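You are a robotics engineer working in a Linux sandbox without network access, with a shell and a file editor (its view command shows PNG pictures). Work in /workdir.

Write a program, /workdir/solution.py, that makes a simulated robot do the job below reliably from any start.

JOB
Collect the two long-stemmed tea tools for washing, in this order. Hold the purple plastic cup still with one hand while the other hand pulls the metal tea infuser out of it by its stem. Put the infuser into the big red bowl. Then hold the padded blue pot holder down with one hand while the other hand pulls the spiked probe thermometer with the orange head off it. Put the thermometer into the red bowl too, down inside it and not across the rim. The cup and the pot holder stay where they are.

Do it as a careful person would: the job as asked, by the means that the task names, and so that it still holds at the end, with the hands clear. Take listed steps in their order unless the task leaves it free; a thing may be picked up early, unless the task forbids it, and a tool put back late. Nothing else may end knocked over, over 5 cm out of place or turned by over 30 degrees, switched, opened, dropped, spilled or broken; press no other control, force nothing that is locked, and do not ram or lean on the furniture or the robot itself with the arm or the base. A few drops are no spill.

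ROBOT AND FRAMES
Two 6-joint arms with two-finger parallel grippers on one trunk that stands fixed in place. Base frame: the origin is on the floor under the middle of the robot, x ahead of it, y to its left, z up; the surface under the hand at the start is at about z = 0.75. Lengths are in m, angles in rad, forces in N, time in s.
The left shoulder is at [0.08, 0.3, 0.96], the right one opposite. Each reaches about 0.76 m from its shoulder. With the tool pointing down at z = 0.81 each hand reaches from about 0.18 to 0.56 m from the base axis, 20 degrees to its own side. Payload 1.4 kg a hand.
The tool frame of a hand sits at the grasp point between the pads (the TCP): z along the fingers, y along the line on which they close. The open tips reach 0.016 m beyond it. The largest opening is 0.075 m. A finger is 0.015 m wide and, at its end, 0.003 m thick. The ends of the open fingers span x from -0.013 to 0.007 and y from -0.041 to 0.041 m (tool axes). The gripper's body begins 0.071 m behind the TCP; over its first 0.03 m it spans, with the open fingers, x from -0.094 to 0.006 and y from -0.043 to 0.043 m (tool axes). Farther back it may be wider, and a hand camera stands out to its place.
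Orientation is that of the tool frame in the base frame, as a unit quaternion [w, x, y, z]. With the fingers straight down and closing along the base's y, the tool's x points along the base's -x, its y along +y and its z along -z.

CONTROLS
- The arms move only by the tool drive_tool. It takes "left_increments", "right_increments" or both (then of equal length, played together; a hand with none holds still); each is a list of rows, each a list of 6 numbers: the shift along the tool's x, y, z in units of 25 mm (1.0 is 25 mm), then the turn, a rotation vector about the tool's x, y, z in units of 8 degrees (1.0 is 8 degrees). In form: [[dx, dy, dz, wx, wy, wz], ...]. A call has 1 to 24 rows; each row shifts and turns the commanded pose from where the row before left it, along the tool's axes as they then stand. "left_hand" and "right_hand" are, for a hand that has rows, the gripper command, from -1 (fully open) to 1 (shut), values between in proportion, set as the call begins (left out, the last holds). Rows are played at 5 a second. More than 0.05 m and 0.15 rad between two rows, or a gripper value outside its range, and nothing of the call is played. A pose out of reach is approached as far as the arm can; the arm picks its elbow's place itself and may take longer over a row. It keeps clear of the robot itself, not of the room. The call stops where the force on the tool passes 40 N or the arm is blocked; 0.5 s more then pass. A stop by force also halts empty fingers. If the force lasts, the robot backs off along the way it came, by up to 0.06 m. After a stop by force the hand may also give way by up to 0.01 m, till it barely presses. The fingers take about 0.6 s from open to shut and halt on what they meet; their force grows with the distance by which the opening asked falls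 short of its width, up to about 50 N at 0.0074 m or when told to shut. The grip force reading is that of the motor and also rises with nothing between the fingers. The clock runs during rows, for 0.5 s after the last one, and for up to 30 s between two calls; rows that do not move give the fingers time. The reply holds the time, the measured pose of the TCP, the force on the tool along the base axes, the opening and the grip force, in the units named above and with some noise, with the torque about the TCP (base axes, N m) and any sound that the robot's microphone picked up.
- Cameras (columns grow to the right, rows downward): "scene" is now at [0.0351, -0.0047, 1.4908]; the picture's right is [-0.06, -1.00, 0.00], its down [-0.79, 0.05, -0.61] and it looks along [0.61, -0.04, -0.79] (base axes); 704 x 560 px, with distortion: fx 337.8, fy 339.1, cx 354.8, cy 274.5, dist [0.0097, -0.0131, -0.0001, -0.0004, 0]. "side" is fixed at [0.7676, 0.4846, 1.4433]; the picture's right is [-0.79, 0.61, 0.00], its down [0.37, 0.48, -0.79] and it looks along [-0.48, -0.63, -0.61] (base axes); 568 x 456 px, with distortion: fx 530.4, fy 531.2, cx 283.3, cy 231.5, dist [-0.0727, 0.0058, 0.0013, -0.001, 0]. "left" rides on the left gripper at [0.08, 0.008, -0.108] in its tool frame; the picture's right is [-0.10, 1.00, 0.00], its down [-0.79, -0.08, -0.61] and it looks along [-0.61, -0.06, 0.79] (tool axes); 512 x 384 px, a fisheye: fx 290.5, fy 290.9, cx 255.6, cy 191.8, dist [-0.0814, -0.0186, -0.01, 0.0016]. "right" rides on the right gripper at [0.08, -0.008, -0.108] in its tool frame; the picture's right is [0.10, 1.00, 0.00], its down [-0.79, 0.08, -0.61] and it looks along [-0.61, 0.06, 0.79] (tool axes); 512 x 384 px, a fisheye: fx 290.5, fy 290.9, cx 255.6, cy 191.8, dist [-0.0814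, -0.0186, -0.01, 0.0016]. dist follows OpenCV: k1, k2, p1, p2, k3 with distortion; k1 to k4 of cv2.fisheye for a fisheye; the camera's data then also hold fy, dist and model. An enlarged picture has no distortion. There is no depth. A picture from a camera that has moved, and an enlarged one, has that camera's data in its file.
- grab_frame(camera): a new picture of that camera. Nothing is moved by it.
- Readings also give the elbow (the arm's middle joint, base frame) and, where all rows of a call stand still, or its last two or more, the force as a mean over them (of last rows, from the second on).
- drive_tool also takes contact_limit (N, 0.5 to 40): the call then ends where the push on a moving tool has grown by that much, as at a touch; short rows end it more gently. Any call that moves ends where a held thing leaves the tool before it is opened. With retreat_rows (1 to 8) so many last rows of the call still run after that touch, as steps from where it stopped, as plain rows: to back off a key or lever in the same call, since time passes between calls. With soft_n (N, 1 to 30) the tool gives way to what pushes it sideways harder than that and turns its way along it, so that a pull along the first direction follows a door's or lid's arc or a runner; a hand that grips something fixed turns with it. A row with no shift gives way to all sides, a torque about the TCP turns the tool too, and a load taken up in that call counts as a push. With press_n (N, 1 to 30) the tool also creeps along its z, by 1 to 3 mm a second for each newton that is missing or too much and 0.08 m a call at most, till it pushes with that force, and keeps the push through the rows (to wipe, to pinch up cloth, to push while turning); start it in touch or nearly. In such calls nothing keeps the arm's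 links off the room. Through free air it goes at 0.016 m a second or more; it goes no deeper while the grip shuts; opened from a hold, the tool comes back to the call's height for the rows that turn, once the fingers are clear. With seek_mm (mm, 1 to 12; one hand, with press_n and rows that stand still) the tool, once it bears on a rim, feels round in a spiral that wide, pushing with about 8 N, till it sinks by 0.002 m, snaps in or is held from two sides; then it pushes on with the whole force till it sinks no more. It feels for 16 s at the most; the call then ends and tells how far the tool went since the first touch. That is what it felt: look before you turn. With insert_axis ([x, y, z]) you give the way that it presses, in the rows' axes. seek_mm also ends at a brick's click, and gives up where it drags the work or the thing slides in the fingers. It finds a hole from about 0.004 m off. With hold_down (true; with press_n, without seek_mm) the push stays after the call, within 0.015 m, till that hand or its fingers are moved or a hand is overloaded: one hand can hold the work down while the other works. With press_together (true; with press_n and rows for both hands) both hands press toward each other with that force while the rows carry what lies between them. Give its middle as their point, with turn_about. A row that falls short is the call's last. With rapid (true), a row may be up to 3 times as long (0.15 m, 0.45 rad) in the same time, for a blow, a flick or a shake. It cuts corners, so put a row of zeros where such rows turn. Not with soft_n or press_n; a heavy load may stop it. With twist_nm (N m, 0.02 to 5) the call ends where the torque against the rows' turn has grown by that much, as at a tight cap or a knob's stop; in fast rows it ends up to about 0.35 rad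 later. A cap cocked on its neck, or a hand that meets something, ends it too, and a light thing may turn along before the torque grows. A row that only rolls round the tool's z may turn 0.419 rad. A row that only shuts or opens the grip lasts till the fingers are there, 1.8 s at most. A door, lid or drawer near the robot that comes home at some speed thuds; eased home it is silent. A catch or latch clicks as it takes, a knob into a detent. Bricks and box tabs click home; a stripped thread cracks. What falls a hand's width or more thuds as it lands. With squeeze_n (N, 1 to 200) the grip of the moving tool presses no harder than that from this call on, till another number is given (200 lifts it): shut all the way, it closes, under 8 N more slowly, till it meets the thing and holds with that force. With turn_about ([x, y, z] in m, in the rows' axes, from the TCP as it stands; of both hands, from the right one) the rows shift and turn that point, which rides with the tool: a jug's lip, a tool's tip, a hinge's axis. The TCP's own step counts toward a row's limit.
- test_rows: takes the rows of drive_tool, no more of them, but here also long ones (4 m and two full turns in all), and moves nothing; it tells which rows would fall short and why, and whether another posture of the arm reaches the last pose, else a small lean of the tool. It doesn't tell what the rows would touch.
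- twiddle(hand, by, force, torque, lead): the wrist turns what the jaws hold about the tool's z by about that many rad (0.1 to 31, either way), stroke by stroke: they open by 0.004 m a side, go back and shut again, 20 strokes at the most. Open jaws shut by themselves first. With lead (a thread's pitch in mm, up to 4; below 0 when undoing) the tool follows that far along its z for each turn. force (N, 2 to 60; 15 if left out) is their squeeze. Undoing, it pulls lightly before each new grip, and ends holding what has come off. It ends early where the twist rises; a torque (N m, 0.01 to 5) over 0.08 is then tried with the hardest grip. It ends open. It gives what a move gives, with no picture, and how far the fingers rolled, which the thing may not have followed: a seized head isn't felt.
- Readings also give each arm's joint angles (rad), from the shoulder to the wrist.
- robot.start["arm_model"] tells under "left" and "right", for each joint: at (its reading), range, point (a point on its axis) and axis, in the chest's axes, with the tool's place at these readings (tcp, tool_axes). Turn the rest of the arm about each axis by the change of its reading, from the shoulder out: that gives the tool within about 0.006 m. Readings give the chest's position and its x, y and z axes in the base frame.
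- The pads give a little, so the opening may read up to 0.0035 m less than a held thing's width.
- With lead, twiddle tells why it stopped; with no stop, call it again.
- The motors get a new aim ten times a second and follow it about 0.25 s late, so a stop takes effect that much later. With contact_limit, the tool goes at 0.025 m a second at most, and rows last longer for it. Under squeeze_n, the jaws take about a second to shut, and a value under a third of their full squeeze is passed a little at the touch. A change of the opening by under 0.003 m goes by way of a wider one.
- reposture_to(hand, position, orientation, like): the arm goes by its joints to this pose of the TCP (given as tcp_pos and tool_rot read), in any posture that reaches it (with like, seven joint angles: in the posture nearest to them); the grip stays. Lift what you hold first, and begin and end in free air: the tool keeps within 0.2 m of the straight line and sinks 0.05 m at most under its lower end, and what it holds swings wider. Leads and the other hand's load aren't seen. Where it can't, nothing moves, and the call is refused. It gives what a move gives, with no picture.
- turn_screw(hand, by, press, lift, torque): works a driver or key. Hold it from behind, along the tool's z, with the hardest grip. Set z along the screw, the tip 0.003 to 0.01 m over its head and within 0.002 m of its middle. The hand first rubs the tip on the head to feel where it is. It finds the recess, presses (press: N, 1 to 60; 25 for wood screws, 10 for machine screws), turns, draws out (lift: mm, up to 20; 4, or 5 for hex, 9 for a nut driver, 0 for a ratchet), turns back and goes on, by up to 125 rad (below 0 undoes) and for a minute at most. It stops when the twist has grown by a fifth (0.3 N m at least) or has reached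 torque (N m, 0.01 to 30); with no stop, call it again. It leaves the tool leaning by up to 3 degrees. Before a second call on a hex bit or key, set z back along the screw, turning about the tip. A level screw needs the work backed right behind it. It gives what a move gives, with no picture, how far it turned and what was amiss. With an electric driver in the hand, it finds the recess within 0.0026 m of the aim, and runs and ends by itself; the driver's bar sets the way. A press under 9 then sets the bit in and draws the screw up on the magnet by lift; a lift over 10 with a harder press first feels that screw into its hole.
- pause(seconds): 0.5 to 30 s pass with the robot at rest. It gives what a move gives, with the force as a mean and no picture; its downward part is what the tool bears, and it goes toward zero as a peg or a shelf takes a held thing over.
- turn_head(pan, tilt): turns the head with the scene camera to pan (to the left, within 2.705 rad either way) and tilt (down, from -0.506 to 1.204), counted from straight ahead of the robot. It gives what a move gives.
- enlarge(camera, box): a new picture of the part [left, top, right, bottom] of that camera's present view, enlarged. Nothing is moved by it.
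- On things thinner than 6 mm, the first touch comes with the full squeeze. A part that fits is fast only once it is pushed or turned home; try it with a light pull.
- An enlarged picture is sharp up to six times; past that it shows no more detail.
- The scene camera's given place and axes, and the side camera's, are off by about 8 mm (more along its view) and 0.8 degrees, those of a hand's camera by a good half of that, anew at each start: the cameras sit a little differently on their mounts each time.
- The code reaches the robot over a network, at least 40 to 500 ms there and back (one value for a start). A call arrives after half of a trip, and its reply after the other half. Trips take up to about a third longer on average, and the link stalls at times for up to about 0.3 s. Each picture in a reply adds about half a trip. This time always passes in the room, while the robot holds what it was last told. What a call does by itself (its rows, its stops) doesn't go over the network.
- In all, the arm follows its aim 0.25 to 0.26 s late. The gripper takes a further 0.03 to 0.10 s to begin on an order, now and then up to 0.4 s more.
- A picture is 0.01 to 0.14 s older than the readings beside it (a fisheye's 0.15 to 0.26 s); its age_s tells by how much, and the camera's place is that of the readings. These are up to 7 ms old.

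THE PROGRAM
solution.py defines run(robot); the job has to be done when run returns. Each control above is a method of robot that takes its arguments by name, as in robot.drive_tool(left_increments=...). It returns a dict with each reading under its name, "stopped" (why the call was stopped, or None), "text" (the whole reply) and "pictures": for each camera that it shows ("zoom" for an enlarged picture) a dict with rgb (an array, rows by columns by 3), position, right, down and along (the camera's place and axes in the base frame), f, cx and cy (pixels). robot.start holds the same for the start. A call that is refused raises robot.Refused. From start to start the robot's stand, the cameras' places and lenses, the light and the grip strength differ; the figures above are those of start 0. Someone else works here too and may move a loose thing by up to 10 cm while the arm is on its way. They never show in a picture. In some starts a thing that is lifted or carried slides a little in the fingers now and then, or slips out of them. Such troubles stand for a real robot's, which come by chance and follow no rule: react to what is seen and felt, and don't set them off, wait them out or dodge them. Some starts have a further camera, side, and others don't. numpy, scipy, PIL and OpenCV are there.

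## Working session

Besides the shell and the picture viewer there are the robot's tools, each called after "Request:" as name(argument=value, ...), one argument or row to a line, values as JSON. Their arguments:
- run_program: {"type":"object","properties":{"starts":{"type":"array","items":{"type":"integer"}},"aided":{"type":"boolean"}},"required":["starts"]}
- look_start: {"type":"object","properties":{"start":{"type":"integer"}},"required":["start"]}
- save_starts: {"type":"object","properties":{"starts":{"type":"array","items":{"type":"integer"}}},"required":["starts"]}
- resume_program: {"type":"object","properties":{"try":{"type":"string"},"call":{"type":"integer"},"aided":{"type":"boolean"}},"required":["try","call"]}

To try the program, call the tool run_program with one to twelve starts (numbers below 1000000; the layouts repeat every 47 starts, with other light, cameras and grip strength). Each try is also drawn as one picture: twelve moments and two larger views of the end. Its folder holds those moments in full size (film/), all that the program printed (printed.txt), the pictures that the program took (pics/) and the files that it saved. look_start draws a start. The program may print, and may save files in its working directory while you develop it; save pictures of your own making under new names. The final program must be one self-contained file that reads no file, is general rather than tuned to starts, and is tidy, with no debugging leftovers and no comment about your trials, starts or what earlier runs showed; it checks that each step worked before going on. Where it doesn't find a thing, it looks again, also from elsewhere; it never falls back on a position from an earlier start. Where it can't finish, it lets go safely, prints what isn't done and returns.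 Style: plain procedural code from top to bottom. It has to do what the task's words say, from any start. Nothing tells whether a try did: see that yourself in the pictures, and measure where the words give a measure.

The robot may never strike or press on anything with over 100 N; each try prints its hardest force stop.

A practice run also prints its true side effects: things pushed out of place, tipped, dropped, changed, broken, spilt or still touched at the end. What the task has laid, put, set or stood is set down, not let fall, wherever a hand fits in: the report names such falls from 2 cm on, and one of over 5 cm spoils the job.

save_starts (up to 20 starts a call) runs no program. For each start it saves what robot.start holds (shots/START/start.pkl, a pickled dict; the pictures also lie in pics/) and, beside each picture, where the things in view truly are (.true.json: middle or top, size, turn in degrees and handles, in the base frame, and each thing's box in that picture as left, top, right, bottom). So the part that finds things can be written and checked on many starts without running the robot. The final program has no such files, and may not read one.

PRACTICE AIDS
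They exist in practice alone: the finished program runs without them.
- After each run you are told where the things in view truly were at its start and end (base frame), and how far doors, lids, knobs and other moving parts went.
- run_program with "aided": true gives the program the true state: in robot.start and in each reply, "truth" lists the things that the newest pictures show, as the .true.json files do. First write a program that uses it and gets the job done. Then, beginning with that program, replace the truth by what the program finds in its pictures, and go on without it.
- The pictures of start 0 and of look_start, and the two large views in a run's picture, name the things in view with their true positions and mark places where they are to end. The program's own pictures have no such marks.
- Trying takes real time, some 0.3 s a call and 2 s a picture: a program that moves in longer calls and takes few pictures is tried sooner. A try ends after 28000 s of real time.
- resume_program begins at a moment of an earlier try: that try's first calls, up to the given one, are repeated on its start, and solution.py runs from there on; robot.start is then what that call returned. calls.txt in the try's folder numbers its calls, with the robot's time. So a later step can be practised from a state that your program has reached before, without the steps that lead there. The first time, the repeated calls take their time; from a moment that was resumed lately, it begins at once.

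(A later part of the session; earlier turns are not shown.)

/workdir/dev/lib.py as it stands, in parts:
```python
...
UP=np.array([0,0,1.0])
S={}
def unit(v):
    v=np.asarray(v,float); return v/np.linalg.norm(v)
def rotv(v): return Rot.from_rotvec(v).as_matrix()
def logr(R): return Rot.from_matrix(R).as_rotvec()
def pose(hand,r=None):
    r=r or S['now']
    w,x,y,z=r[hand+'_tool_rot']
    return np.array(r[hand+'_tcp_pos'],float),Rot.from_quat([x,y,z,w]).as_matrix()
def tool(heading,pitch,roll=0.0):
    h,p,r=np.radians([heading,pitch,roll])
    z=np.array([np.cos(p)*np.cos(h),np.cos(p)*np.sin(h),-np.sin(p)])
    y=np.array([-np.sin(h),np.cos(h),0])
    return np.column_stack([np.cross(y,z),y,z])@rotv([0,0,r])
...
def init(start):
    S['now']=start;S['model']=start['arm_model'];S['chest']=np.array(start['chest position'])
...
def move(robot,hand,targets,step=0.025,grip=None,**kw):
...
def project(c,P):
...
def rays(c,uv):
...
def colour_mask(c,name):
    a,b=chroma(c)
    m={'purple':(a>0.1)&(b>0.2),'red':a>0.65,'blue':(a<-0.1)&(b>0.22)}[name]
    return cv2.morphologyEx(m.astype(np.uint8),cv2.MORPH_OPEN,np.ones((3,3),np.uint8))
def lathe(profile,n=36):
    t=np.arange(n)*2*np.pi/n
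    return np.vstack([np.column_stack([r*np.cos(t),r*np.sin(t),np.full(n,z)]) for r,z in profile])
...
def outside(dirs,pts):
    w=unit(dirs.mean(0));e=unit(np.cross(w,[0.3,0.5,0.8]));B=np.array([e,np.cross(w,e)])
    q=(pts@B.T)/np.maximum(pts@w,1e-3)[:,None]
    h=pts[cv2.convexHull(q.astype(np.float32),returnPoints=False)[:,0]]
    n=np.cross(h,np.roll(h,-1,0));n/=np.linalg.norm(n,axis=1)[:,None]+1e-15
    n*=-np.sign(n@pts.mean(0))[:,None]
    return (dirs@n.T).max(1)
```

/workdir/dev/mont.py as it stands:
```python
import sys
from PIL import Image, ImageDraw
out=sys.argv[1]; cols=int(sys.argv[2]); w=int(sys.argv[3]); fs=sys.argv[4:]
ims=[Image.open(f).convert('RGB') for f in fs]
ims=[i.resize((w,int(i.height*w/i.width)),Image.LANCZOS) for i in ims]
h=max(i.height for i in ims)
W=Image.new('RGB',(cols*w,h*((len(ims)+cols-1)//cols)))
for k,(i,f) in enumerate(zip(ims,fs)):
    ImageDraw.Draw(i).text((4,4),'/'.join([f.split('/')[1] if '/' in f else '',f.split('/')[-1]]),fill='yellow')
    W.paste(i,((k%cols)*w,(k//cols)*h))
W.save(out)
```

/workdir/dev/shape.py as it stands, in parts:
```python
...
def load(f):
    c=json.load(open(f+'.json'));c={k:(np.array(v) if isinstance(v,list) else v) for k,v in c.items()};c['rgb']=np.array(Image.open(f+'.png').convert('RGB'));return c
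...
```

```bash
cd /workdir; cat > dev/main.py <<'E'
def run(robot):
    import pickle
    init(robot.start)
    t={x['name']:np.array(x['centre']) for x in robot.start['truth'] if 'centre' in x}
    cup=t['purple plastic cup']*[1,1,0];bowl=t['popcorn bowl']*[1,1,0];pad=t['pot holder']*[1,1,0]
    log=[]
    def go(h,p,R,g=None):
        for k in range(2):
            move(robot,h,[(p,R)],grip=g)
            a,b=pose(h);print(h,'err',np.round((a-p)*1000,1),np.degrees(logr(b@R.T)).round(1),S['now'][h+'_ft_force'],S['now'][h+'_joint angles'])
    def snap(*hs):
        for h in hs:
            log.append((h,robot.grab_frame(camera=h)['pictures'][h],{k:v for k,v in S['now'].items() if k!='pictures'}))
    def hd(h): return np.array([np.cos(np.radians(h)),np.sin(np.radians(h)),0])
    for h in('left','right'): log.append((h,robot.start['pictures'][h],{k:v for k,v in S['now'].items() if k!='pictures'}))
    move(robot,'right',[(np.array([0.40,-0.3,0.98]),tool(0,80))])
    move(robot,'left',[(np.array([0.42,0.3,0.95]),tool(0,80))])
    go('left',cup-0.10*hd(-68)+0.93*UP,tool(-68,50));snap('left')
    go('left',cup-0.08*hd(-68)+0.85*UP,tool(-68,30));snap('left')
    go('left',cup-0.06*hd(-68)+0.83*UP,tool(-68,22));snap('left')
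    go('right',cup-0.17*hd(38)+0.98*UP,tool(38,50));snap('right')
    go('right',cup-0.07*hd(38)+0.96*UP,tool(38,25));snap('right')
    go('right',cup-0.015*hd(40)+0.98*UP,tool(40,5));snap('right')
    go('right',cup-0.015*hd(40)+0.925*UP,tool(40,5));snap('right','left','side')
    go('right',cup-0.015*hd(40)+0.98*UP,tool(40,5))
    go('right',bowl+0.05*hd(45)+0.95*UP,tool(45,68));snap('right')
    go('right',np.array([0.40,-0.3,0.98]),tool(30,68))
    go('right',bowl-0.2*hd(75)+0.83*UP,tool(75,37));snap('right')
    go('right',bowl-0.2*hd(75)+0.98*UP,tool(60,37))
    go('left',cup-0.10*hd(-68)+0.93*UP,tool(-68,50))
    go('left',pad+[0,0.045,0.87],tool(-90,90));snap('left')
    go('left',pad+[0,0.045,0.81],tool(-90,90));snap('left')
    go('left',pad+[0,0.045,0.95],tool(-90,90))
    go('left',bowl-0.04*hd(-45)+0.93*UP,tool(-45,65));snap('left')
    pickle.dump((log,robot.start['truth']),open('log.pkl','wb'))
E
cat dev/lib.py dev/main.py > solution.py
```

```text
(no output)
```

Request:
run_program(
  starts=[1,5],
  aided=true,
)

```text
start 1: the program ran to its end; ended at 60 s after 50 calls; force stops 0; side effects: none; picture: runs/004_start1/film.png
truly, at the start (base frame, m): purple plastic cup middle [0.66, 0.15, 0.798], turned -90.0 degrees; tea infuser middle [0.66, 0.15, 0.824], turned -90.0 degrees; popcorn bowl top [0.5, -0.05, 0.76], turned -90.0 degrees; pot holder middle [0.48, 0.169, 0.758], turned -90.0 degrees; probe thermometer middle [0.48, 0.156, 0.77], turned -90.0 degrees; popcorn bowl middle [0.5, -0.05, 0.805], turned -90.0 degrees; cork placemat middle [0.48, 0.45, 0.752], turned -90.0 degrees; cork placemat middle [0.48, -0.15, 0.752], turned -90.0 degrees; slice of bread middle [0.779, 0.386, 0.771]; bread board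 middle [0.78, 0.445, 0.757], turned -90.0 degrees; slice of bread middle [0.779, 0.504, 0.771]
truly, at the end (base frame, m): purple plastic cup middle [0.66, 0.15, 0.798], turned -90.0 degrees; tea infuser middle [0.66, 0.15, 0.824], turned -90.0 degrees; popcorn bowl top [0.49, -0.064, 0.76], turned -86.0 degrees; pot holder middle [0.48, 0.169, 0.758], turned -90.0 degrees; probe thermometer middle [0.48, 0.156, 0.77], turned -90.0 degrees; popcorn bowl middle [0.49, -0.064, 0.805], turned -86.0 degrees; cork placemat middle [0.48, -0.15, 0.752], turned -90.0 degrees
  0.1] [1.7, 1.8, 1.0] [0.63, 1.073, 0.0, 0.894, -0.321, 1.499, -0.003]
right err [ 1.7  1.4 19. ] [ 1.5 -2.1  0.1] [-0.1, 0.9, 2.7] [0.627, 1.127, 0.0, 0.986, -0.499, 1.496, -0.007]
right err [ 1.4  2.1 17. ] [ 1.6 -2.1  0.4] [-3.9, -2.4, 4.8] [0.627, 1.131, 0.0, 0.988, -0.506, 1.492, -0.005]
right err [ -3.   -2.4 -52.7] [-3.2  4.6  0.3] [-1.2, -1.5, -1.3] [0.625, 1.124, 0.0, 0.925, -0.295, 1.492, -0.005]
right err [ 2.7 -1.4 -9. ] [-1.   1.3 -0.5] [10.6, 7.6, -1.5] [0.625, 1.087, 0.0, 0.883, -0.286, 1.506, -0.007]
right err [27.8 36.9 26.8] [ 11.5 -13.   -1.3] [-7.2, -3.8, 0.0] [0.548, 1.058, 0.0, 0.339, 1.068, 1.449, -0.175]
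right err [21.7 32.7  9.5] [  9.6 -10.3  -1.1] [3.5, 1.7, -0.5] [0.548, 1.065, 0.0, 0.375, 1.082, 1.449, -0.18]
right err [ 5.7 -2.1  2.5] [-0.3 -0.9 -0.5] [3.8, 0.6, 1.1] [-0.037, 0.105, 0.0, 1.707, 0.986, 1.377, -0.522]
right err [-1.1 -0.9 -0.8] [ 0.2  0.2 -0.1] [1.9, -0.2, -0.5] [-0.037, 0.094, 0.0, 1.726, 0.993, 1.368, -0.525]
right err [-4.8  4.   2.1] [-0.4 -0.2  0.1] [-3.5, 0.8, 1.7] [-0.115, 0.487, 0.0, 1.974, 0.494, 0.665, -1.339]
right err [ 0.1 -0.6  0.5] [ 0.1 -0.3  0.1] [-3.7, 1.9, 0.3] [-0.129, 0.511, 0.0, 1.948, 0.508, 0.654, -1.354]
right err [ 3.4 -3.7 -6.9] [0.9 0.7 0.3] [-0.1, 0.4, -2.9] [-0.12, 0.159, 0.0, 1.841, 0.674, 0.731, -0.951]
right err [1.  0.5 2.6] [ 0.1  0.  -0. ] [3.4, -0.9, 0.8] [-0.105, 0.127, 0.0, 1.84, 0.679, 0.752, -0.93]
left err [  2.   -7.3 -15.1] [-5.6 -2.4 -0.1] [-3.9, 0.2, 1.6] [-0.035, 1.182, 0.0, 0.342, 1.276, 0.829, -1.089]
left err [  0.3  -6.8 -18.5] [-5.2 -1.6  0.1] [-2.6, 0.4, 0.0] [-0.033, 1.204, 0.0, 0.304, 1.304, 0.836, -1.087]
left err [ -1.1   0.2 -11.1] [ 0.2  1.2 -0.2] [6.2, -1.7, -1.3] [0.298, 0.738, 0.0, 1.297, 1.129, 1.567, -1.274]
left err [-0.1  0.3  0.4] [ 0.2 -0.3 -0.2] [2.2, -1.0, -1.2] [0.302, 0.707, 0.0, 1.304, 1.127, 1.574, -1.272]
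left err [ 2.7  0.3 11.1] [-0.1 -1.1 -0. ] [1.0, -0.3, 2.1] [0.298, 0.761, 0.0, 1.414, 0.949, 1.574, -1.272]
left err [0.2 0.7 0.9] [ 0.  -0.2 -0.2] [0.9, 0.0, 2.2] [0.3, 0.78, 0.0, 1.424, 0.934, 1.573, -1.272]
left err [ -0.9   0.2 -11.9] [ 0.4  1.2 -0.2] [-2.1, 0.4, -1.1] [0.3, 0.712, 0.0, 1.028, 1.424, 1.573, -1.272]
left err [-0.6  0.5 -1.6] [0.3 0.6 0.2] [-4.4, 2.1, -3.8] [0.3, 0.705, 0.0, 0.998, 1.45, 1.573, -1.267]
left err [-0.2  1.4 12.9] [-0.3 -0.9  0.2] [-6.4, 4.6, -1.5] [0.656, 0.785, 0.0, 0.901, 1.009, 1.522, -0.117]
left err [ 2.8 -2.4  4.2] [-0.5 -0.8  0. ] [0.9, -0.8, 1.9] [0.656, 0.805, 0.0, 0.901, 0.986, 1.52, -0.117]

start 5: the program ran to its end; ended at 63 s after 50 calls; force stops 0; side effects: none; picture: runs/004_start5/film.png
truly, at the start (base frame, m): purple plastic cup middle [0.61, 0.05, 0.798], turned -90.0 degrees; tea infuser middle [0.61, 0.05, 0.824], turned -90.0 degrees; popcorn bowl top [0.45, -0.15, 0.76], turned -90.0 degrees; pot holder middle [0.43, 0.069, 0.758], turned -90.0 degrees; probe thermometer middle [0.43, 0.056, 0.77], turned -90.0 degrees; popcorn bowl middle [0.45, -0.15, 0.805], turned -90.0 degrees; cork placemat middle [0.43, -0.25, 0.752], turned -90.0 degrees; cork placemat middle [0.43, 0.35, 0.752], turned -90.0 degrees; slice of bread middle [0.729, 0.286, 0.771]; bread board middle [0.73, 0.345, 0.757], turned -90.0 degrees; slice of bread middle [0.729, 0.404, 0.771]
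truly, at the end (base frame, m): purple plastic cup middle [0.61, 0.05, 0.798], turned -90.0 degrees; tea infuser middle [0.61, 0.05, 0.824], turned -90.0 degrees; popcorn bowl top [0.437, -0.165, 0.76], turned -85.0 degrees; pot holder middle [0.43, 0.069, 0.758], turned -90.0 degrees; probe thermometer middle [0.43, 0.056, 0.77], turned -90.0 degrees; popcorn bowl middle [0.437, -0.165, 0.805], turned -85.0 degrees; cork placemat middle [0.43, -0.25, 0.752], turned -90.0 degrees
[0.9 1.2 3.9] [ 0.1 -0.6 -0.1] [-6.6, -3.8, 0.4] [0.52, 0.665, 0.0, 1.646, -0.663, 1.396, -0.019]
right err [ 5.2  4.1 13.4] [ 0.7 -1.7  0.4] [-1.0, 0.6, 3.6] [0.518, 0.784, 0.0, 1.67, -0.824, 1.384, -0.019]
right err [-1.4  0.6 -2.3] [ 0.  -0.1  0.3] [-0.1, 1.2, 2.0] [0.518, 0.787, 0.0, 1.707, -0.834, 1.388, -0.016]
right err [ -1.8  -2.3 -23.9] [-1.1  2.   0.2] [-0.6, -0.2, -2.3] [0.515, 0.695, 0.0, 1.669, -0.663, 1.386, -0.016]
right err [ 0.9 -2.3 -3.9] [-0.3  0.7 -0.4] [1.2, 2.2, -2.4] [0.515, 0.668, 0.0, 1.653, -0.649, 1.396, -0.014]
right err [-1.   2.7 10.6] [ 1.3 -1.  -0.2] [-4.3, -1.5, -1.7] [0.394, 0.56, 0.0, 1.19, 1.007, 1.415, -0.358]
right err [-0.7  0.3  1.4] [ 0.1  0.2 -0.1] [1.0, 0.6, 0.1] [0.394, 0.586, 0.0, 1.176, 1.023, 1.426, -0.363]
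right err [ 6.6 -0.1  0.2] [-0.8  0.1 -0. ] [2.4, 0.3, 0.3] [-0.026, 0.12, 0.0, 1.696, 0.993, 1.386, -0.52]
right err [-3.5  0.3 -1.1] [-0.   0.4  0. ] [6.1, 0.7, 1.6] [-0.033, 0.087, 0.0, 1.737, 0.993, 1.372, -0.522]
right err [1.  0.8 0.1] [-0.2 -0.7  0. ] [-3.9, 5.4, 1.6] [-0.436, 0.536, 0.0, 1.909, 0.911, 0.663, -1.857]
right err [0.3 0.2 0.7] [0.2 0.3 0.1] [-2.9, 3.3, 0.1] [-0.44, 0.55, 0.0, 1.888, 0.946, 0.663, -1.866]
right err [-0.2  1.5 -4.8] [0.3 0.  0.2] [-1.6, 1.2, -3.4] [-0.442, 0.148, 0.0, 1.812, 1.082, 0.648, -1.44]
right err [-0.8  0.2  0. ] [0.3 0.4 0. ] [-0.9, 1.3, -2.3] [-0.445, 0.148, 0.0, 1.791, 1.108, 0.648, -1.442]
left err [-2.1  0.2  2. ] [-0.8 -0.1 -0.3] [-11.0, 0.8, -2.9] [0.178, 0.792, 0.0, 0.984, 0.939, 0.981, -0.88]
left err [-0.  -0.  -3.3] [-0.   0.2 -0.1] [-11.8, 1.7, -2.8] [0.182, 0.813, 0.0, 0.962, 0.949, 0.997, -0.88]
left err [ 0.1 -1.5 -4.5] [ 0.2  0.6 -0. ] [0.5, 0.3, 0.3] [0.557, 0.714, 0.0, 1.312, 1.126, 1.567, -1.014]
left err [ 0.   0.6 -3.2] [ 0.6  0.4 -0.2] [5.5, -2.8, 0.0] [0.557, 0.707, 0.0, 1.319, 1.126, 1.576, -1.014]
left err [ 3.  -1.  11.1] [-0.5 -1.1  0.2] [-5.2, 2.1, 1.6] [0.555, 0.745, 0.0, 1.44, 0.934, 1.574, -1.011]
left err [ 0.1  0.2 -0.4] [-0.1 -0.4  0.2] [-4.4, 2.5, 1.4] [0.557, 0.764, 0.0, 1.456, 0.915, 1.573, -1.011]
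left err [ -1.2   0.8 -11.6] [ 0.9  1.4 -0. ] [3.8, -2.6, 0.0] [0.557, 0.696, 0.0, 1.054, 1.421, 1.571, -1.014]
left err [ 1.2  0.4 -3. ] [ 0.3  0.5 -0.1] [-0.9, 0.9, -2.2] [0.553, 0.688, 0.0, 1.031, 1.433, 1.571, -1.019]
left err [-1.5  0.5 18.9] [-1.3 -1.4 -0.2] [-1.5, 2.7, 0.7] [0.869, 1.086, 0.0, 0.319, 1.271, 1.607, 0.07]
left err [-1.6 -0.6 -5.6] [0.2 0.2 0.1] [-3.9, 5.4, -0.1] [0.869, 1.117, 0.0, 0.349, 1.244, 1.607, 0.079]
```

```bash
cd /workdir; cat runs/004_start1/printed.txt | head -18; head -14 runs/004_start5/printed.txt; python3 dev/mont.py dev/m.png 4 480 $(ls runs/004_start1/pics/*.png | grep -v 000_)
```

```text
left err [-16.1   1.6  15.6] [1.5 0.7 5.6] [-5.5, -0.5, -1.2] [-0.01, 1.098, 0.0, 0.335, 1.363, 0.986, -0.993]
left err [-16.2   1.6  15.4] [1.5 0.7 5.6] [0.8, -0.9, 1.0] [-0.01, 1.098, 0.0, 0.337, 1.361, 0.986, -0.993]
left err [0.7 0.8 2.5] [ 0.3 -0.5 -0.7] [-8.4, -2.4, 1.4] [-0.072, 1.031, 0.0, 1.005, 0.625, 0.602, -1.021]
left err [-1.3 -0.2 -4.6] [-0.2  0.5  0.2] [1.7, 0.5, 1.5] [-0.072, 1.03, 0.0, 1.037, 0.588, 0.602, -0.988]
left err [1.3 2.9 4.7] [ 0.3 -0.2  0.2] [1.0, 0.0, 1.2] [-0.068, 1.045, 0.0, 1.154, 0.281, 0.499, -0.85]
left err [ 0.7  1.2 -0.3] [-0.1 -0.   0. ] [-0.1, 2.0, 3.2] [-0.066, 1.054, 0.0, 1.161, 0.26, 0.494, -0.843]
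right err [ 2.3 -0.6  9. ] [ 0.2 -1.3 -0.6] [-7.7, -6.9, -2.6] [0.635, 0.806, 0.0, 0.78, 0.836, 1.567, -0.019]
right err [-0.5  0.4  1.1] [-0.2  0.2  0.1] [-6.9, -5.1, -2.5] [0.635, 0.826, 0.0, 0.764, 0.857, 1.552, -0.023]
right err [-2.  -1.6  2.5] [-0.3 -0.   0.1] [-7.7, -5.9, 0.1] [0.637, 0.902, 0.0, 0.984, 0.124, 1.546, -0.017]
right err [-1.4 -0.5 -5.3] [-0.3  0.5 -0. ] [-5.3, -4.9, -0.1] [0.637, 0.916, 0.0, 0.984, 0.117, 1.546, -0.01]
right err [-0.3  3.1  2.3] [ 0.2 -0.1 -0. ] [-14.3, -9.6, 0.1] [0.632, 1.073, 0.0, 0.897, -0.316, 1.504, -0.003]
right err [0.5 3.  4.5] [ 0.5 -0.4  0.1] [1.7, 1.8, 1.0] [0.63, 1.073, 0.0, 0.894, -0.321, 1.499, -0.003]
right err [ 1.7  1.4 19. ] [ 1.5 -2.1  0.1] [-0.1, 0.9, 2.7] [0.627, 1.127, 0.0, 0.986, -0.499, 1.496, -0.007]
right err [ 1.4  2.1 17. ] [ 1.6 -2.1  0.4] [-3.9, -2.4, 4.8] [0.627, 1.131, 0.0, 0.988, -0.506, 1.492, -0.005]
right err [ -3.   -2.4 -52.7] [-3.2  4.6  0.3] [-1.2, -1.5, -1.3] [0.625, 1.124, 0.0, 0.925, -0.295, 1.492, -0.005]
right err [ 2.7 -1.4 -9. ] [-1.   1.3 -0.5] [10.6, 7.6, -1.5] [0.625, 1.087, 0.0, 0.883, -0.286, 1.506, -0.007]
right err [27.8 36.9 26.8] [ 11.5 -13.   -1.3] [-7.2, -3.8, 0.0] [0.548, 1.058, 0.0, 0.339, 1.068, 1.449, -0.175]
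right err [21.7 32.7  9.5] [  9.6 -10.3  -1.1] [3.5, 1.7, -0.5] [0.548, 1.065, 0.0, 0.375, 1.082, 1.449, -0.18]
left err [-0.4  3.6 11.3] [ 0.4 -1.1  1. ] [-11.3, 1.2, -2.9] [0.18, 0.771, 0.0, 0.983, 0.937, 1.014, -0.866]
left err [ 0.6 -1.   0.8] [ 0.  -0.1 -0.2] [-12.5, 2.0, -3.2] [0.183, 0.812, 0.0, 0.951, 0.955, 0.998, -0.88]
left err [ 2.4 -4.5  3.8] [ 0.1 -0.9 -0.7] [-3.7, 0.1, 2.0] [0.14, 0.792, 0.0, 1.492, 0.143, 0.717, -0.733]
left err [-1.5 -0.4 -2. ] [-0.   0.6  0.1] [0.6, -0.4, 1.4] [0.133, 0.792, 0.0, 1.51, 0.14, 0.717, -0.717]
left err [2.9 2.5 1.8] [ 0.3 -0.3  0.3] [-0.1, 0.6, 2.0] [0.134, 0.866, 0.0, 1.578, -0.194, 0.641, -0.581]
left err [-0.6  0.7 -0.4] [-0.2  0.1  0.1] [-2.5, 1.2, 3.4] [0.138, 0.866, 0.0, 1.595, -0.213, 0.635, -0.571]
right err [-2.4 -3.5  8.4] [ 0.1 -0.6 -0.4] [-6.5, -4.6, -2.1] [0.508, 0.328, 0.0, 1.522, 0.588, 1.478, -0.115]
right err [-0.6 -0.  -1.3] [-0.1 -0.   0.1] [-3.6, -2.3, -1.5] [0.511, 0.353, 0.0, 1.522, 0.574, 1.473, -0.12]
right err [4.4 1.8 8. ] [ 0.3 -0.6  0.1] [-4.3, -2.9, 1.7] [0.522, 0.511, 0.0, 1.634, -0.145, 1.443, -0.061]
right err [ 0.1  1.7 -2.5] [0.2 0.  0.2] [1.1, 0.1, 2.7] [0.525, 0.513, 0.0, 1.667, -0.171, 1.443, -0.058]
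right err [-3.7 -1.5 -6.6] [-0.8  0.9 -0.1] [-5.3, -3.0, 0.4] [0.52, 0.661, 0.0, 1.67, -0.651, 1.396, -0.019]
right err [0.9 1.2 3.9] [ 0.1 -0.6 -0.1] [-6.6, -3.8, 0.4] [0.52, 0.665, 0.0, 1.646, -0.663, 1.396, -0.019]
right err [ 5.2  4.1 13.4] [ 0.7 -1.7  0.4] [-1.0, 0.6, 3.6] [0.518, 0.784, 0.0, 1.67, -0.824, 1.384, -0.019]
right err [-1.4  0.6 -2.3] [ 0.  -0.1  0.3] [-0.1, 1.2, 2.0] [0.518, 0.787, 0.0, 1.707, -0.834, 1.388, -0.016]
```

View /workdir/dev/m.png

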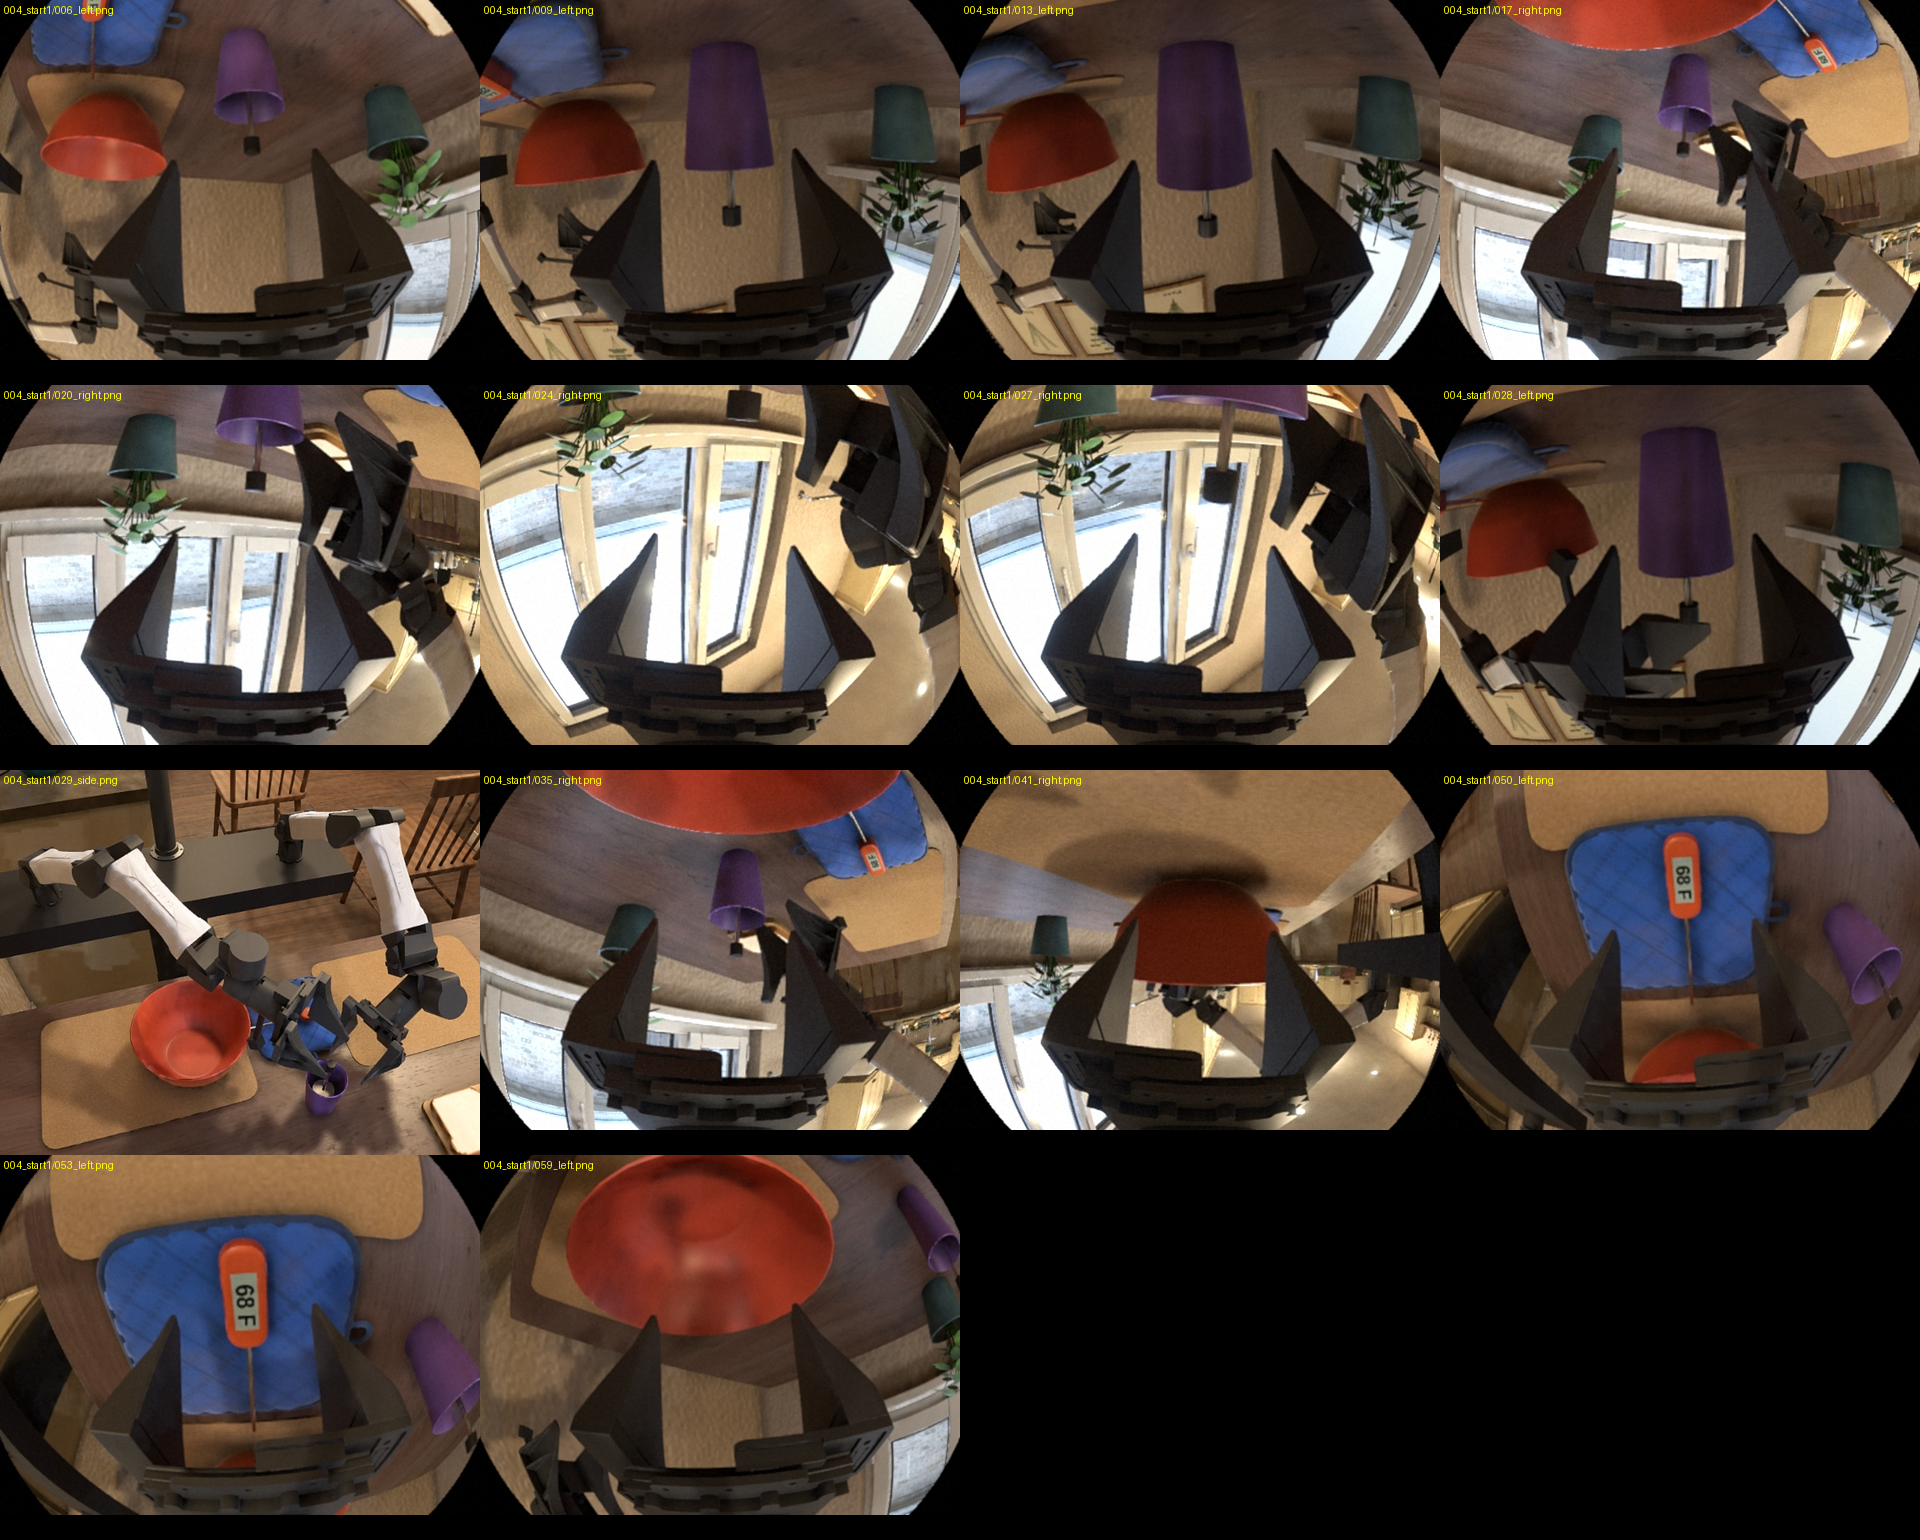

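```bash
cd /workdir; cat >> dev/lib.py <<'E'
FINGER=np.array([[0.0072,0.0392,0.0161],[0.0097,0.043,-0.0146],[0.0098,0.0579,-0.0514],[-0.0038,0.0372,0.0155],[-0.0464,0.0392,-0.033]])
def in_tool(c,hand,r=None):
    p,R=pose(hand,r)
    return dict(c,position=R.T@(c['position']-p),**{k:R.T@c[k] for k in('right','down','along')})
def placed(c,p,R):
    return dict(c,position=p+R@c['position'],**{k:R@c[k] for k in('right','down','along')})
def hand_eye(c):
    g=cv2.GaussianBlur(np.log(c['rgb'].astype(np.float32)+12),(0,0),1.2)
    g=np.dstack([g.mean(2),3*(g[...,0]-g[...,1]),2*(g[...,1]-g[...,2])])
    G=cv2.Sobel(g,cv2.CV_32F,1,0,scale=1/8),cv2.Sobel(g,cv2.CV_32F,0,1,scale=1/8)
    A=[];T=[]
    for s in(1,-1):
        V=FINGER*[1,s,1]
        for a,b,n in[(0,1,12),(1,2,16),(0,3,5),(3,4,18)]:
            for t in(np.arange(n)+.5)/n:A.append(V[a]+t*(V[b]-V[a]));T.append(unit(V[b]-V[a]))
    A=np.array(A);t=project(c,A+0.001*np.array(T))-project(c,A);t/=np.linalg.norm(t,axis=1)[:,None]
    best=np.zeros(3)
    for step,n in((0.0012,12),(0.0003,6)):
        k=np.arange(-n,n+1)*step
        sh=best+np.stack(np.meshgrid(k,k,k),-1).reshape(-1,3)
        uv=project(c,(A[None]-sh[:,None]).reshape(-1,3)).reshape(len(sh),-1,2).astype(np.float32)
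        gx,gy=[cv2.remap(g,uv[...,0],uv[...,1],cv2.INTER_LINEAR) for g in G]
        s=np.sqrt(np.linalg.norm(gx*t[:,1,None]-gy*t[:,0,None],axis=2)).mean(1);best=sh[s.argmax()]
    return best,s.max()
def own_mask(c,width):
    m=np.zeros(c['rgb'].shape[:2],np.uint8);d=(width-0.075)/2
    for s in(1,-1):
        P=(np.vstack([FINGER,[[0.0098,0.062,-0.066],[0.0098,0.04,-0.066],[-0.09,0.04,-0.066],[-0.09,0.062,-0.066]]])+[0,d,0])*[1,s,1]
        cv2.fillConvexPoly(m,cv2.convexHull(project(c,P).round().astype(np.int32)),1)
    m[int(project(c,[0.01,0,-0.06])[0,1]):]=1
    v,u=np.indices(m.shape);m[np.hypot(u-c['cx'],v-c['cy'])>275]=1
    return cv2.dilate(m,np.ones((9,9),np.uint8))
def outline(c,colour,near,radius,hidden=None):
    m=colour_mask(c,colour)
    n,lab,st,cen=cv2.connectedComponentsWithStats(m)
    d=near-c['position'];lim=np.arcsin(min(0.95,radius/np.linalg.norm(d)))
    ok=[k for k in range(1,n) if st[k,4]>25 and np.arccos(min(1,rays(c,cen[k])[0]@unit(d)))<lim]
    if not ok:return None
    k=max(ok,key=lambda k:st[k,4])
    uv=max(cv2.findContours((lab==k).astype(np.uint8),cv2.RETR_EXTERNAL,cv2.CHAIN_APPROX_NONE)[0],key=len)[:,0]
    D=rays(c,uv);keep=outside(D,D)*c['f']>-2.5
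    H,W=m.shape
    keep&=(uv[:,0]>1)&(uv[:,1]>1)&(uv[:,0]<W-2)&(uv[:,1]<H-2)
    if hidden is not None:keep&=hidden[uv[:,1],uv[:,0]]==0
    return uv[keep]
E
cat > dev/e3.py <<'E'
import pickle,sys
sys.path.insert(0,'dev')
from lib import *
from PIL import Image,ImageDraw
CUP=lathe([(0.0263,0),(0.036,0.095)])
ims=[]
for run in sys.argv[1:]:
  log,truth=pickle.load(open(f'runs/{run}/log.pkl','rb'))
  t={x['name']:np.array(x['centre']) for x in truth if 'centre' in x}
  cup=np.r_[t['purple plastic cup'][:2],0.75];bowl=np.r_[t['popcorn bowl'][:2],0.754]
  he={}
  for h,c,r in log:
    if h=='side':continue
    c=in_tool(c,h,r)
    e=hand_eye(c)
    if h not in he: he[h]=e[0]
    c['position']=c['position']+he[h];p,R=pose(h,r);hid=own_mask(c,r[h+'_gripper_width'])
    uv=outline(placed(c,p,R),'purple',cup+0.05*UP,0.1,hid)
    print(h,'handeye',np.round(e[0]*1000,1),round(e[1],2),end=' ')
    if uv is None or len(uv)<100:print();continue
    D=rays(c,uv[::2])
    def res(v):
        Rt=rotv([v[3],v[4],0])@R
        return np.r_[outside(D,(CUP+cup+v[:3]-p)@Rt-c['position'])*c['f'],v[:3]/0.03,v[3:]/0.07]
    o=least_squares(res,np.zeros(5),loss='soft_l1',x_scale=0.01);o=least_squares(res,o.x,loss='cauchy',x_scale=0.01)
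    print('d',np.round(o.x[:3]*1000,1),'tilt',np.degrees(o.x[3:]).round(1),'n',len(uv),'res',np.median(abs(o.fun)).round(2),'dist',np.linalg.norm(p[:2]-cup[:2]).round(3))
    ub=outline(placed(c,p,R),'red',bowl+0.05*UP,0.15,hid)
    if h=='left' and ub is not None and len(ub)>200:
        Rt=rotv([o.x[3],o.x[4],0])@R;DB=rays(c,ub);zs=[0,0.015,0.03,0.05,0.075]
        def res(v): return np.r_[outside(DB,(lathe(list(zip(v[5:],zs))+[(0.11,0.101)])+bowl+v[:3]-p)@(rotv([v[3],v[4],0])@Rt)-c['position'])*c['f'],v[3:5]/0.01]
        b=least_squares(res,[0,0,0,0,0,0.05,0.067,0.082,0.095,0.105],loss='soft_l1',x_scale=0.01);print('      bowl',(b.x*1000).round(1),np.median(abs(b.fun)).round(2))
E
python3 dev/e3.py 004_start1 004_start5; ls runs/004_start1/film; cat runs/004_start1/calls.txt | tr '\n' ';'
```

```text
left handeye [ 3.9 -2.4 -0.6] 0.5 
right handeye [ 5.1 -2.4 -2.1] 0.4 
left handeye [ 3.6 -2.4  0.3] 0.45 d [ 4.7 -8.5  0.9] tilt [-2.2 -0.8] n 270 res 0.26 dist 0.109
      bowl [ -5.7  -5.4   0.   15.1  26.   49.   66.9  80.6  94.4 101.7] 0.27
left handeye [ 3.9 -2.1  0.3] 0.53 d [  3.8 -10.1   5.4] tilt [-5.6 -0.6] n 403 res 0.43 dist 0.08
      bowl [ -5.8 -13.2   4.1  63.   31.1  51.5  69.   79.2  96.3  98.7] 0.36
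left handeye [ 4.2 -2.4  0.6] 0.56 d [ 2.1 -8.5  2.3] tilt [-3.4  0.4] n 453 res 0.63 dist 0.061
      bowl [ -6.7 -14.2   2.4  34.5  11.6  52.9  69.3  81.6  96.7 102.3] 0.3
right handeye [ 5.1 -2.4 -3.3] 0.46 d [ 8.8 18.9 17.5] tilt [-0.1 -1.2] n 221 res 0.32 dist 0.17
right handeye [ 5.4 -2.4 -2.1] 0.55 d [ 3.2 15.6 18.5] tilt [ 0.6 -0.5] n 195 res 0.42 dist 0.071
right handeye [ 5.1 -2.4 -1.5] 0.53 
right handeye [ 5.7 -2.4 -2.1] 0.54 d [-0.3  6.2 13.8] tilt [-1.4  2.5] n 151 res 0.45 dist 0.013
left handeye [ 3.9 -1.8  0.6] 0.56 d [ 1.6 -7.9  1.8] tilt [-3.   0.5] n 453 res 0.72 dist 0.061
      bowl [ -9.1 -16.    1.5  31.7  11.1  52.   70.6  78.3  96.  101.7] 0.27
right handeye [ 4.8 -2.1 -3. ] 0.48 d [13.6 20.  22.6] tilt [ 1.2 -0.8] n 229 res 0.33 dist 0.167
right handeye [ 5.4 -2.7 -2.7] 0.56 
left handeye [ 3.9 -2.1  0. ] 0.42 d [  3.9 -10.9   5.8] tilt [-1.7 -1.9] n 244 res 0.33 dist 0.191
left handeye [ 3.9 -1.8  0. ] 0.5 d [  5.1 -10.8   0.7] tilt [-1.1 -1.7] n 195 res 0.39 dist 0.191
left handeye [ 3.9 -2.1 -0.3] 0.41 d [16.9 -6.8 -0.3] tilt [-0.8 -1.5] n 140 res 0.56 dist 0.254
      bowl [-11.4 -17.9  -0.3  17.   38.2  49.9  67.   82.   93.9 101.8] 0.41
left handeye [-3.   4.2  7.8] 0.44 
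right handeye [-2.1  5.4  1.2] 0.48 
left handeye [-2.7  3.6  8.4] 0.46 d [ 2.8 -9.7 -2. ] tilt [-2.7 -2.5] n 295 res 0.27 dist 0.099
      bowl [ -1.9 -15.6  -6.8  19.2   7.5  50.3  66.9  81.8  94.8  99.6] 0.32
left handeye [-3.   3.9  7.8] 0.52 d [  6.1 -10.1  -0.8] tilt [-5.  -2.8] n 414 res 0.34 dist 0.08
      bowl [  1.9 -15.6  -1.3  50.   23.9  47.8  66.5  75.   94.7  98.7] 0.35
left handeye [-3.3  3.9  7.8] 0.55 d [ 4.6 -9.5 -3. ] tilt [-3.3 -2.1] n 470 res 0.56 dist 0.061
      bowl [  0.4 -17.7  -3.5  40.9  12.4  52.2  68.7  77.6  95.3 100.7] 0.37
right handeye [-2.1  5.4  0.3] 0.46 d [12.3 19.3  9.1] tilt [ 1.  -0.9] n 225 res 0.32 dist 0.171
right handeye [-2.7  5.7  1.8] 0.55 d [ 7.6 14.6 10.5] tilt [ 1.  -0.4] n 150 res 0.29 dist 0.069
right handeye [-2.7  5.4  1.2] 0.58 
right handeye [-2.7  5.7  0.9] 0.56 d [ 5.5  7.2 10.1] tilt [ 0.7 -1.6] n 201 res 0.51 dist 0.016
left handeye [-3.   4.2  7.8] 0.55 d [ 4.7 -9.7 -3. ] tilt [-3.2 -2.1] n 471 res 0.61 dist 0.061
      bowl [ -6.8 -25.1  -6.8  50.7   7.6  53.4  22.5  86.8  79.2  86.4] 0.43
right handeye [-2.4  5.4  1.2] 0.47 d [13.1 22.1 13.2] tilt [ 3.  -1.6] n 218 res 0.31 dist 0.207
right handeye [-2.4  5.4  0.6] 0.57 
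left handeye [-2.7  4.2  7.8] 0.41 d [ 4.  -2.1  6.1] tilt [-3.1 -2.3] n 262 res 0.38 dist 0.191
left handeye [-3.9  4.5  7.8] 0.45 d [3.  1.2 1.7] tilt [-1.5 -1.7] n 227 res 0.51 dist 0.191
left handeye [-1.2  3.  10.2] 0.45 d [4.8 6.4 1.7] tilt [-0.3 -0.5] n 122 res 0.43 dist 0.256
      bowl [-11.2 -13.9   0.5  -1.    3.1  50.   67.   82.   94.  101.8] 0.33
00_0s.png
01_6s.png
02_11s.png
03_17s.png
04_23s.png
05_29s.png
06_29s.png
07_37s.png
08_43s.png
09_49s.png
10_55s.png
11_60s.png
1 1.5 s drive_tool;2 2.8 s drive_tool;3 6.0 s drive_tool;4 6.9 s drive_tool;5 7.1 s grab_frame;6 9.0 s drive_tool;7 9.9 s drive_tool;8 10.1 s grab_frame;9 11.3 s drive_tool;10 12.3 s drive_tool;11 12.5 s grab_frame;12 16.3 s drive_tool;13 17.2 s drive_tool;14 17.5 s grab_frame;15 19.3 s drive_tool;16 20.2 s drive_tool;17 20.4 s grab_frame;18 22.1 s drive_tool;19 23.1 s drive_tool;20 23.3 s grab_frame;21 24.8 s drive_tool;22 25.7 s drive_tool;23 25.9 s grab_frame;24 26.2 s grab_frame;25 26.5 s grab_frame;26 27.7 s drive_tool;27 29.2 s drive_tool;28 31.6 s drive_tool;29 32.6 s drive_tool;30 32.8 s grab_frame;31 36.6 s drive_tool;32 37.6 s drive_tool;33 40.1 s drive_tool;34 41.0 s drive_tool;35 41.3 s grab_frame;36 43.4 s drive_tool;37 44.3 s drive_tool;38 46.0 s drive_tool;39 46.9 s drive_tool;40 49.2 s drive_tool;41 50.2 s drive_tool;42 50.4 s grab_frame;43 51.8 s drive_tool;44 52.8 s drive_tool;45 53.0 s grab_frame;46 55.0 s drive_tool;47 55.9 s drive_tool;48 58.7 s drive_tool;49 59.6 s drive_tool;50 59.8 s grab_frame;
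```

```bash
cd /workdir; python3 - <<'E'
from PIL import Image
W=Image.new('RGB',(1800,1200))
for k,(f,b) in enumerate([('004_start1/pics/029_side.png',(150,200,450,425)),('004_start5/pics/029_side.png',(100,150,480,435)),('004_start1/pics/041_right.png',(130,90,370,270)),('004_start5/pics/041_right.png',(130,90,370,270))]):
    try: W.paste(Image.open('runs/'+f).crop(b).resize((800,600),Image.BICUBIC),((k%2)*800,(k//2)*600))
    except Exception as e: print(e)
W.crop((0,0,1600,1200)).save('dev/m.png')
E
ls runs/004_start5/pics/*.png | tr '\n' ' '
```

```text
[Errno 2] No such file or directory: 'runs/004_start5/pics/041_right.png'
runs/004_start5/pics/000_left.png runs/004_start5/pics/000_right.png runs/004_start5/pics/000_scene.png runs/004_start5/pics/000_side.png runs/004_start5/pics/006_left.png runs/004_start5/pics/009_left.png runs/004_start5/pics/013_left.png runs/004_start5/pics/017_right.png runs/004_start5/pics/020_right.png runs/004_start5/pics/024_right.png runs/004_start5/pics/027_right.png runs/004_start5/pics/028_left.png runs/004_start5/pics/029_side.png runs/004_start5/pics/036_right.png runs/004_start5/pics/042_right.png runs/004_start5/pics/051_left.png runs/004_start5/pics/054_left.png runs/004_start5/pics/061_left.png 
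```

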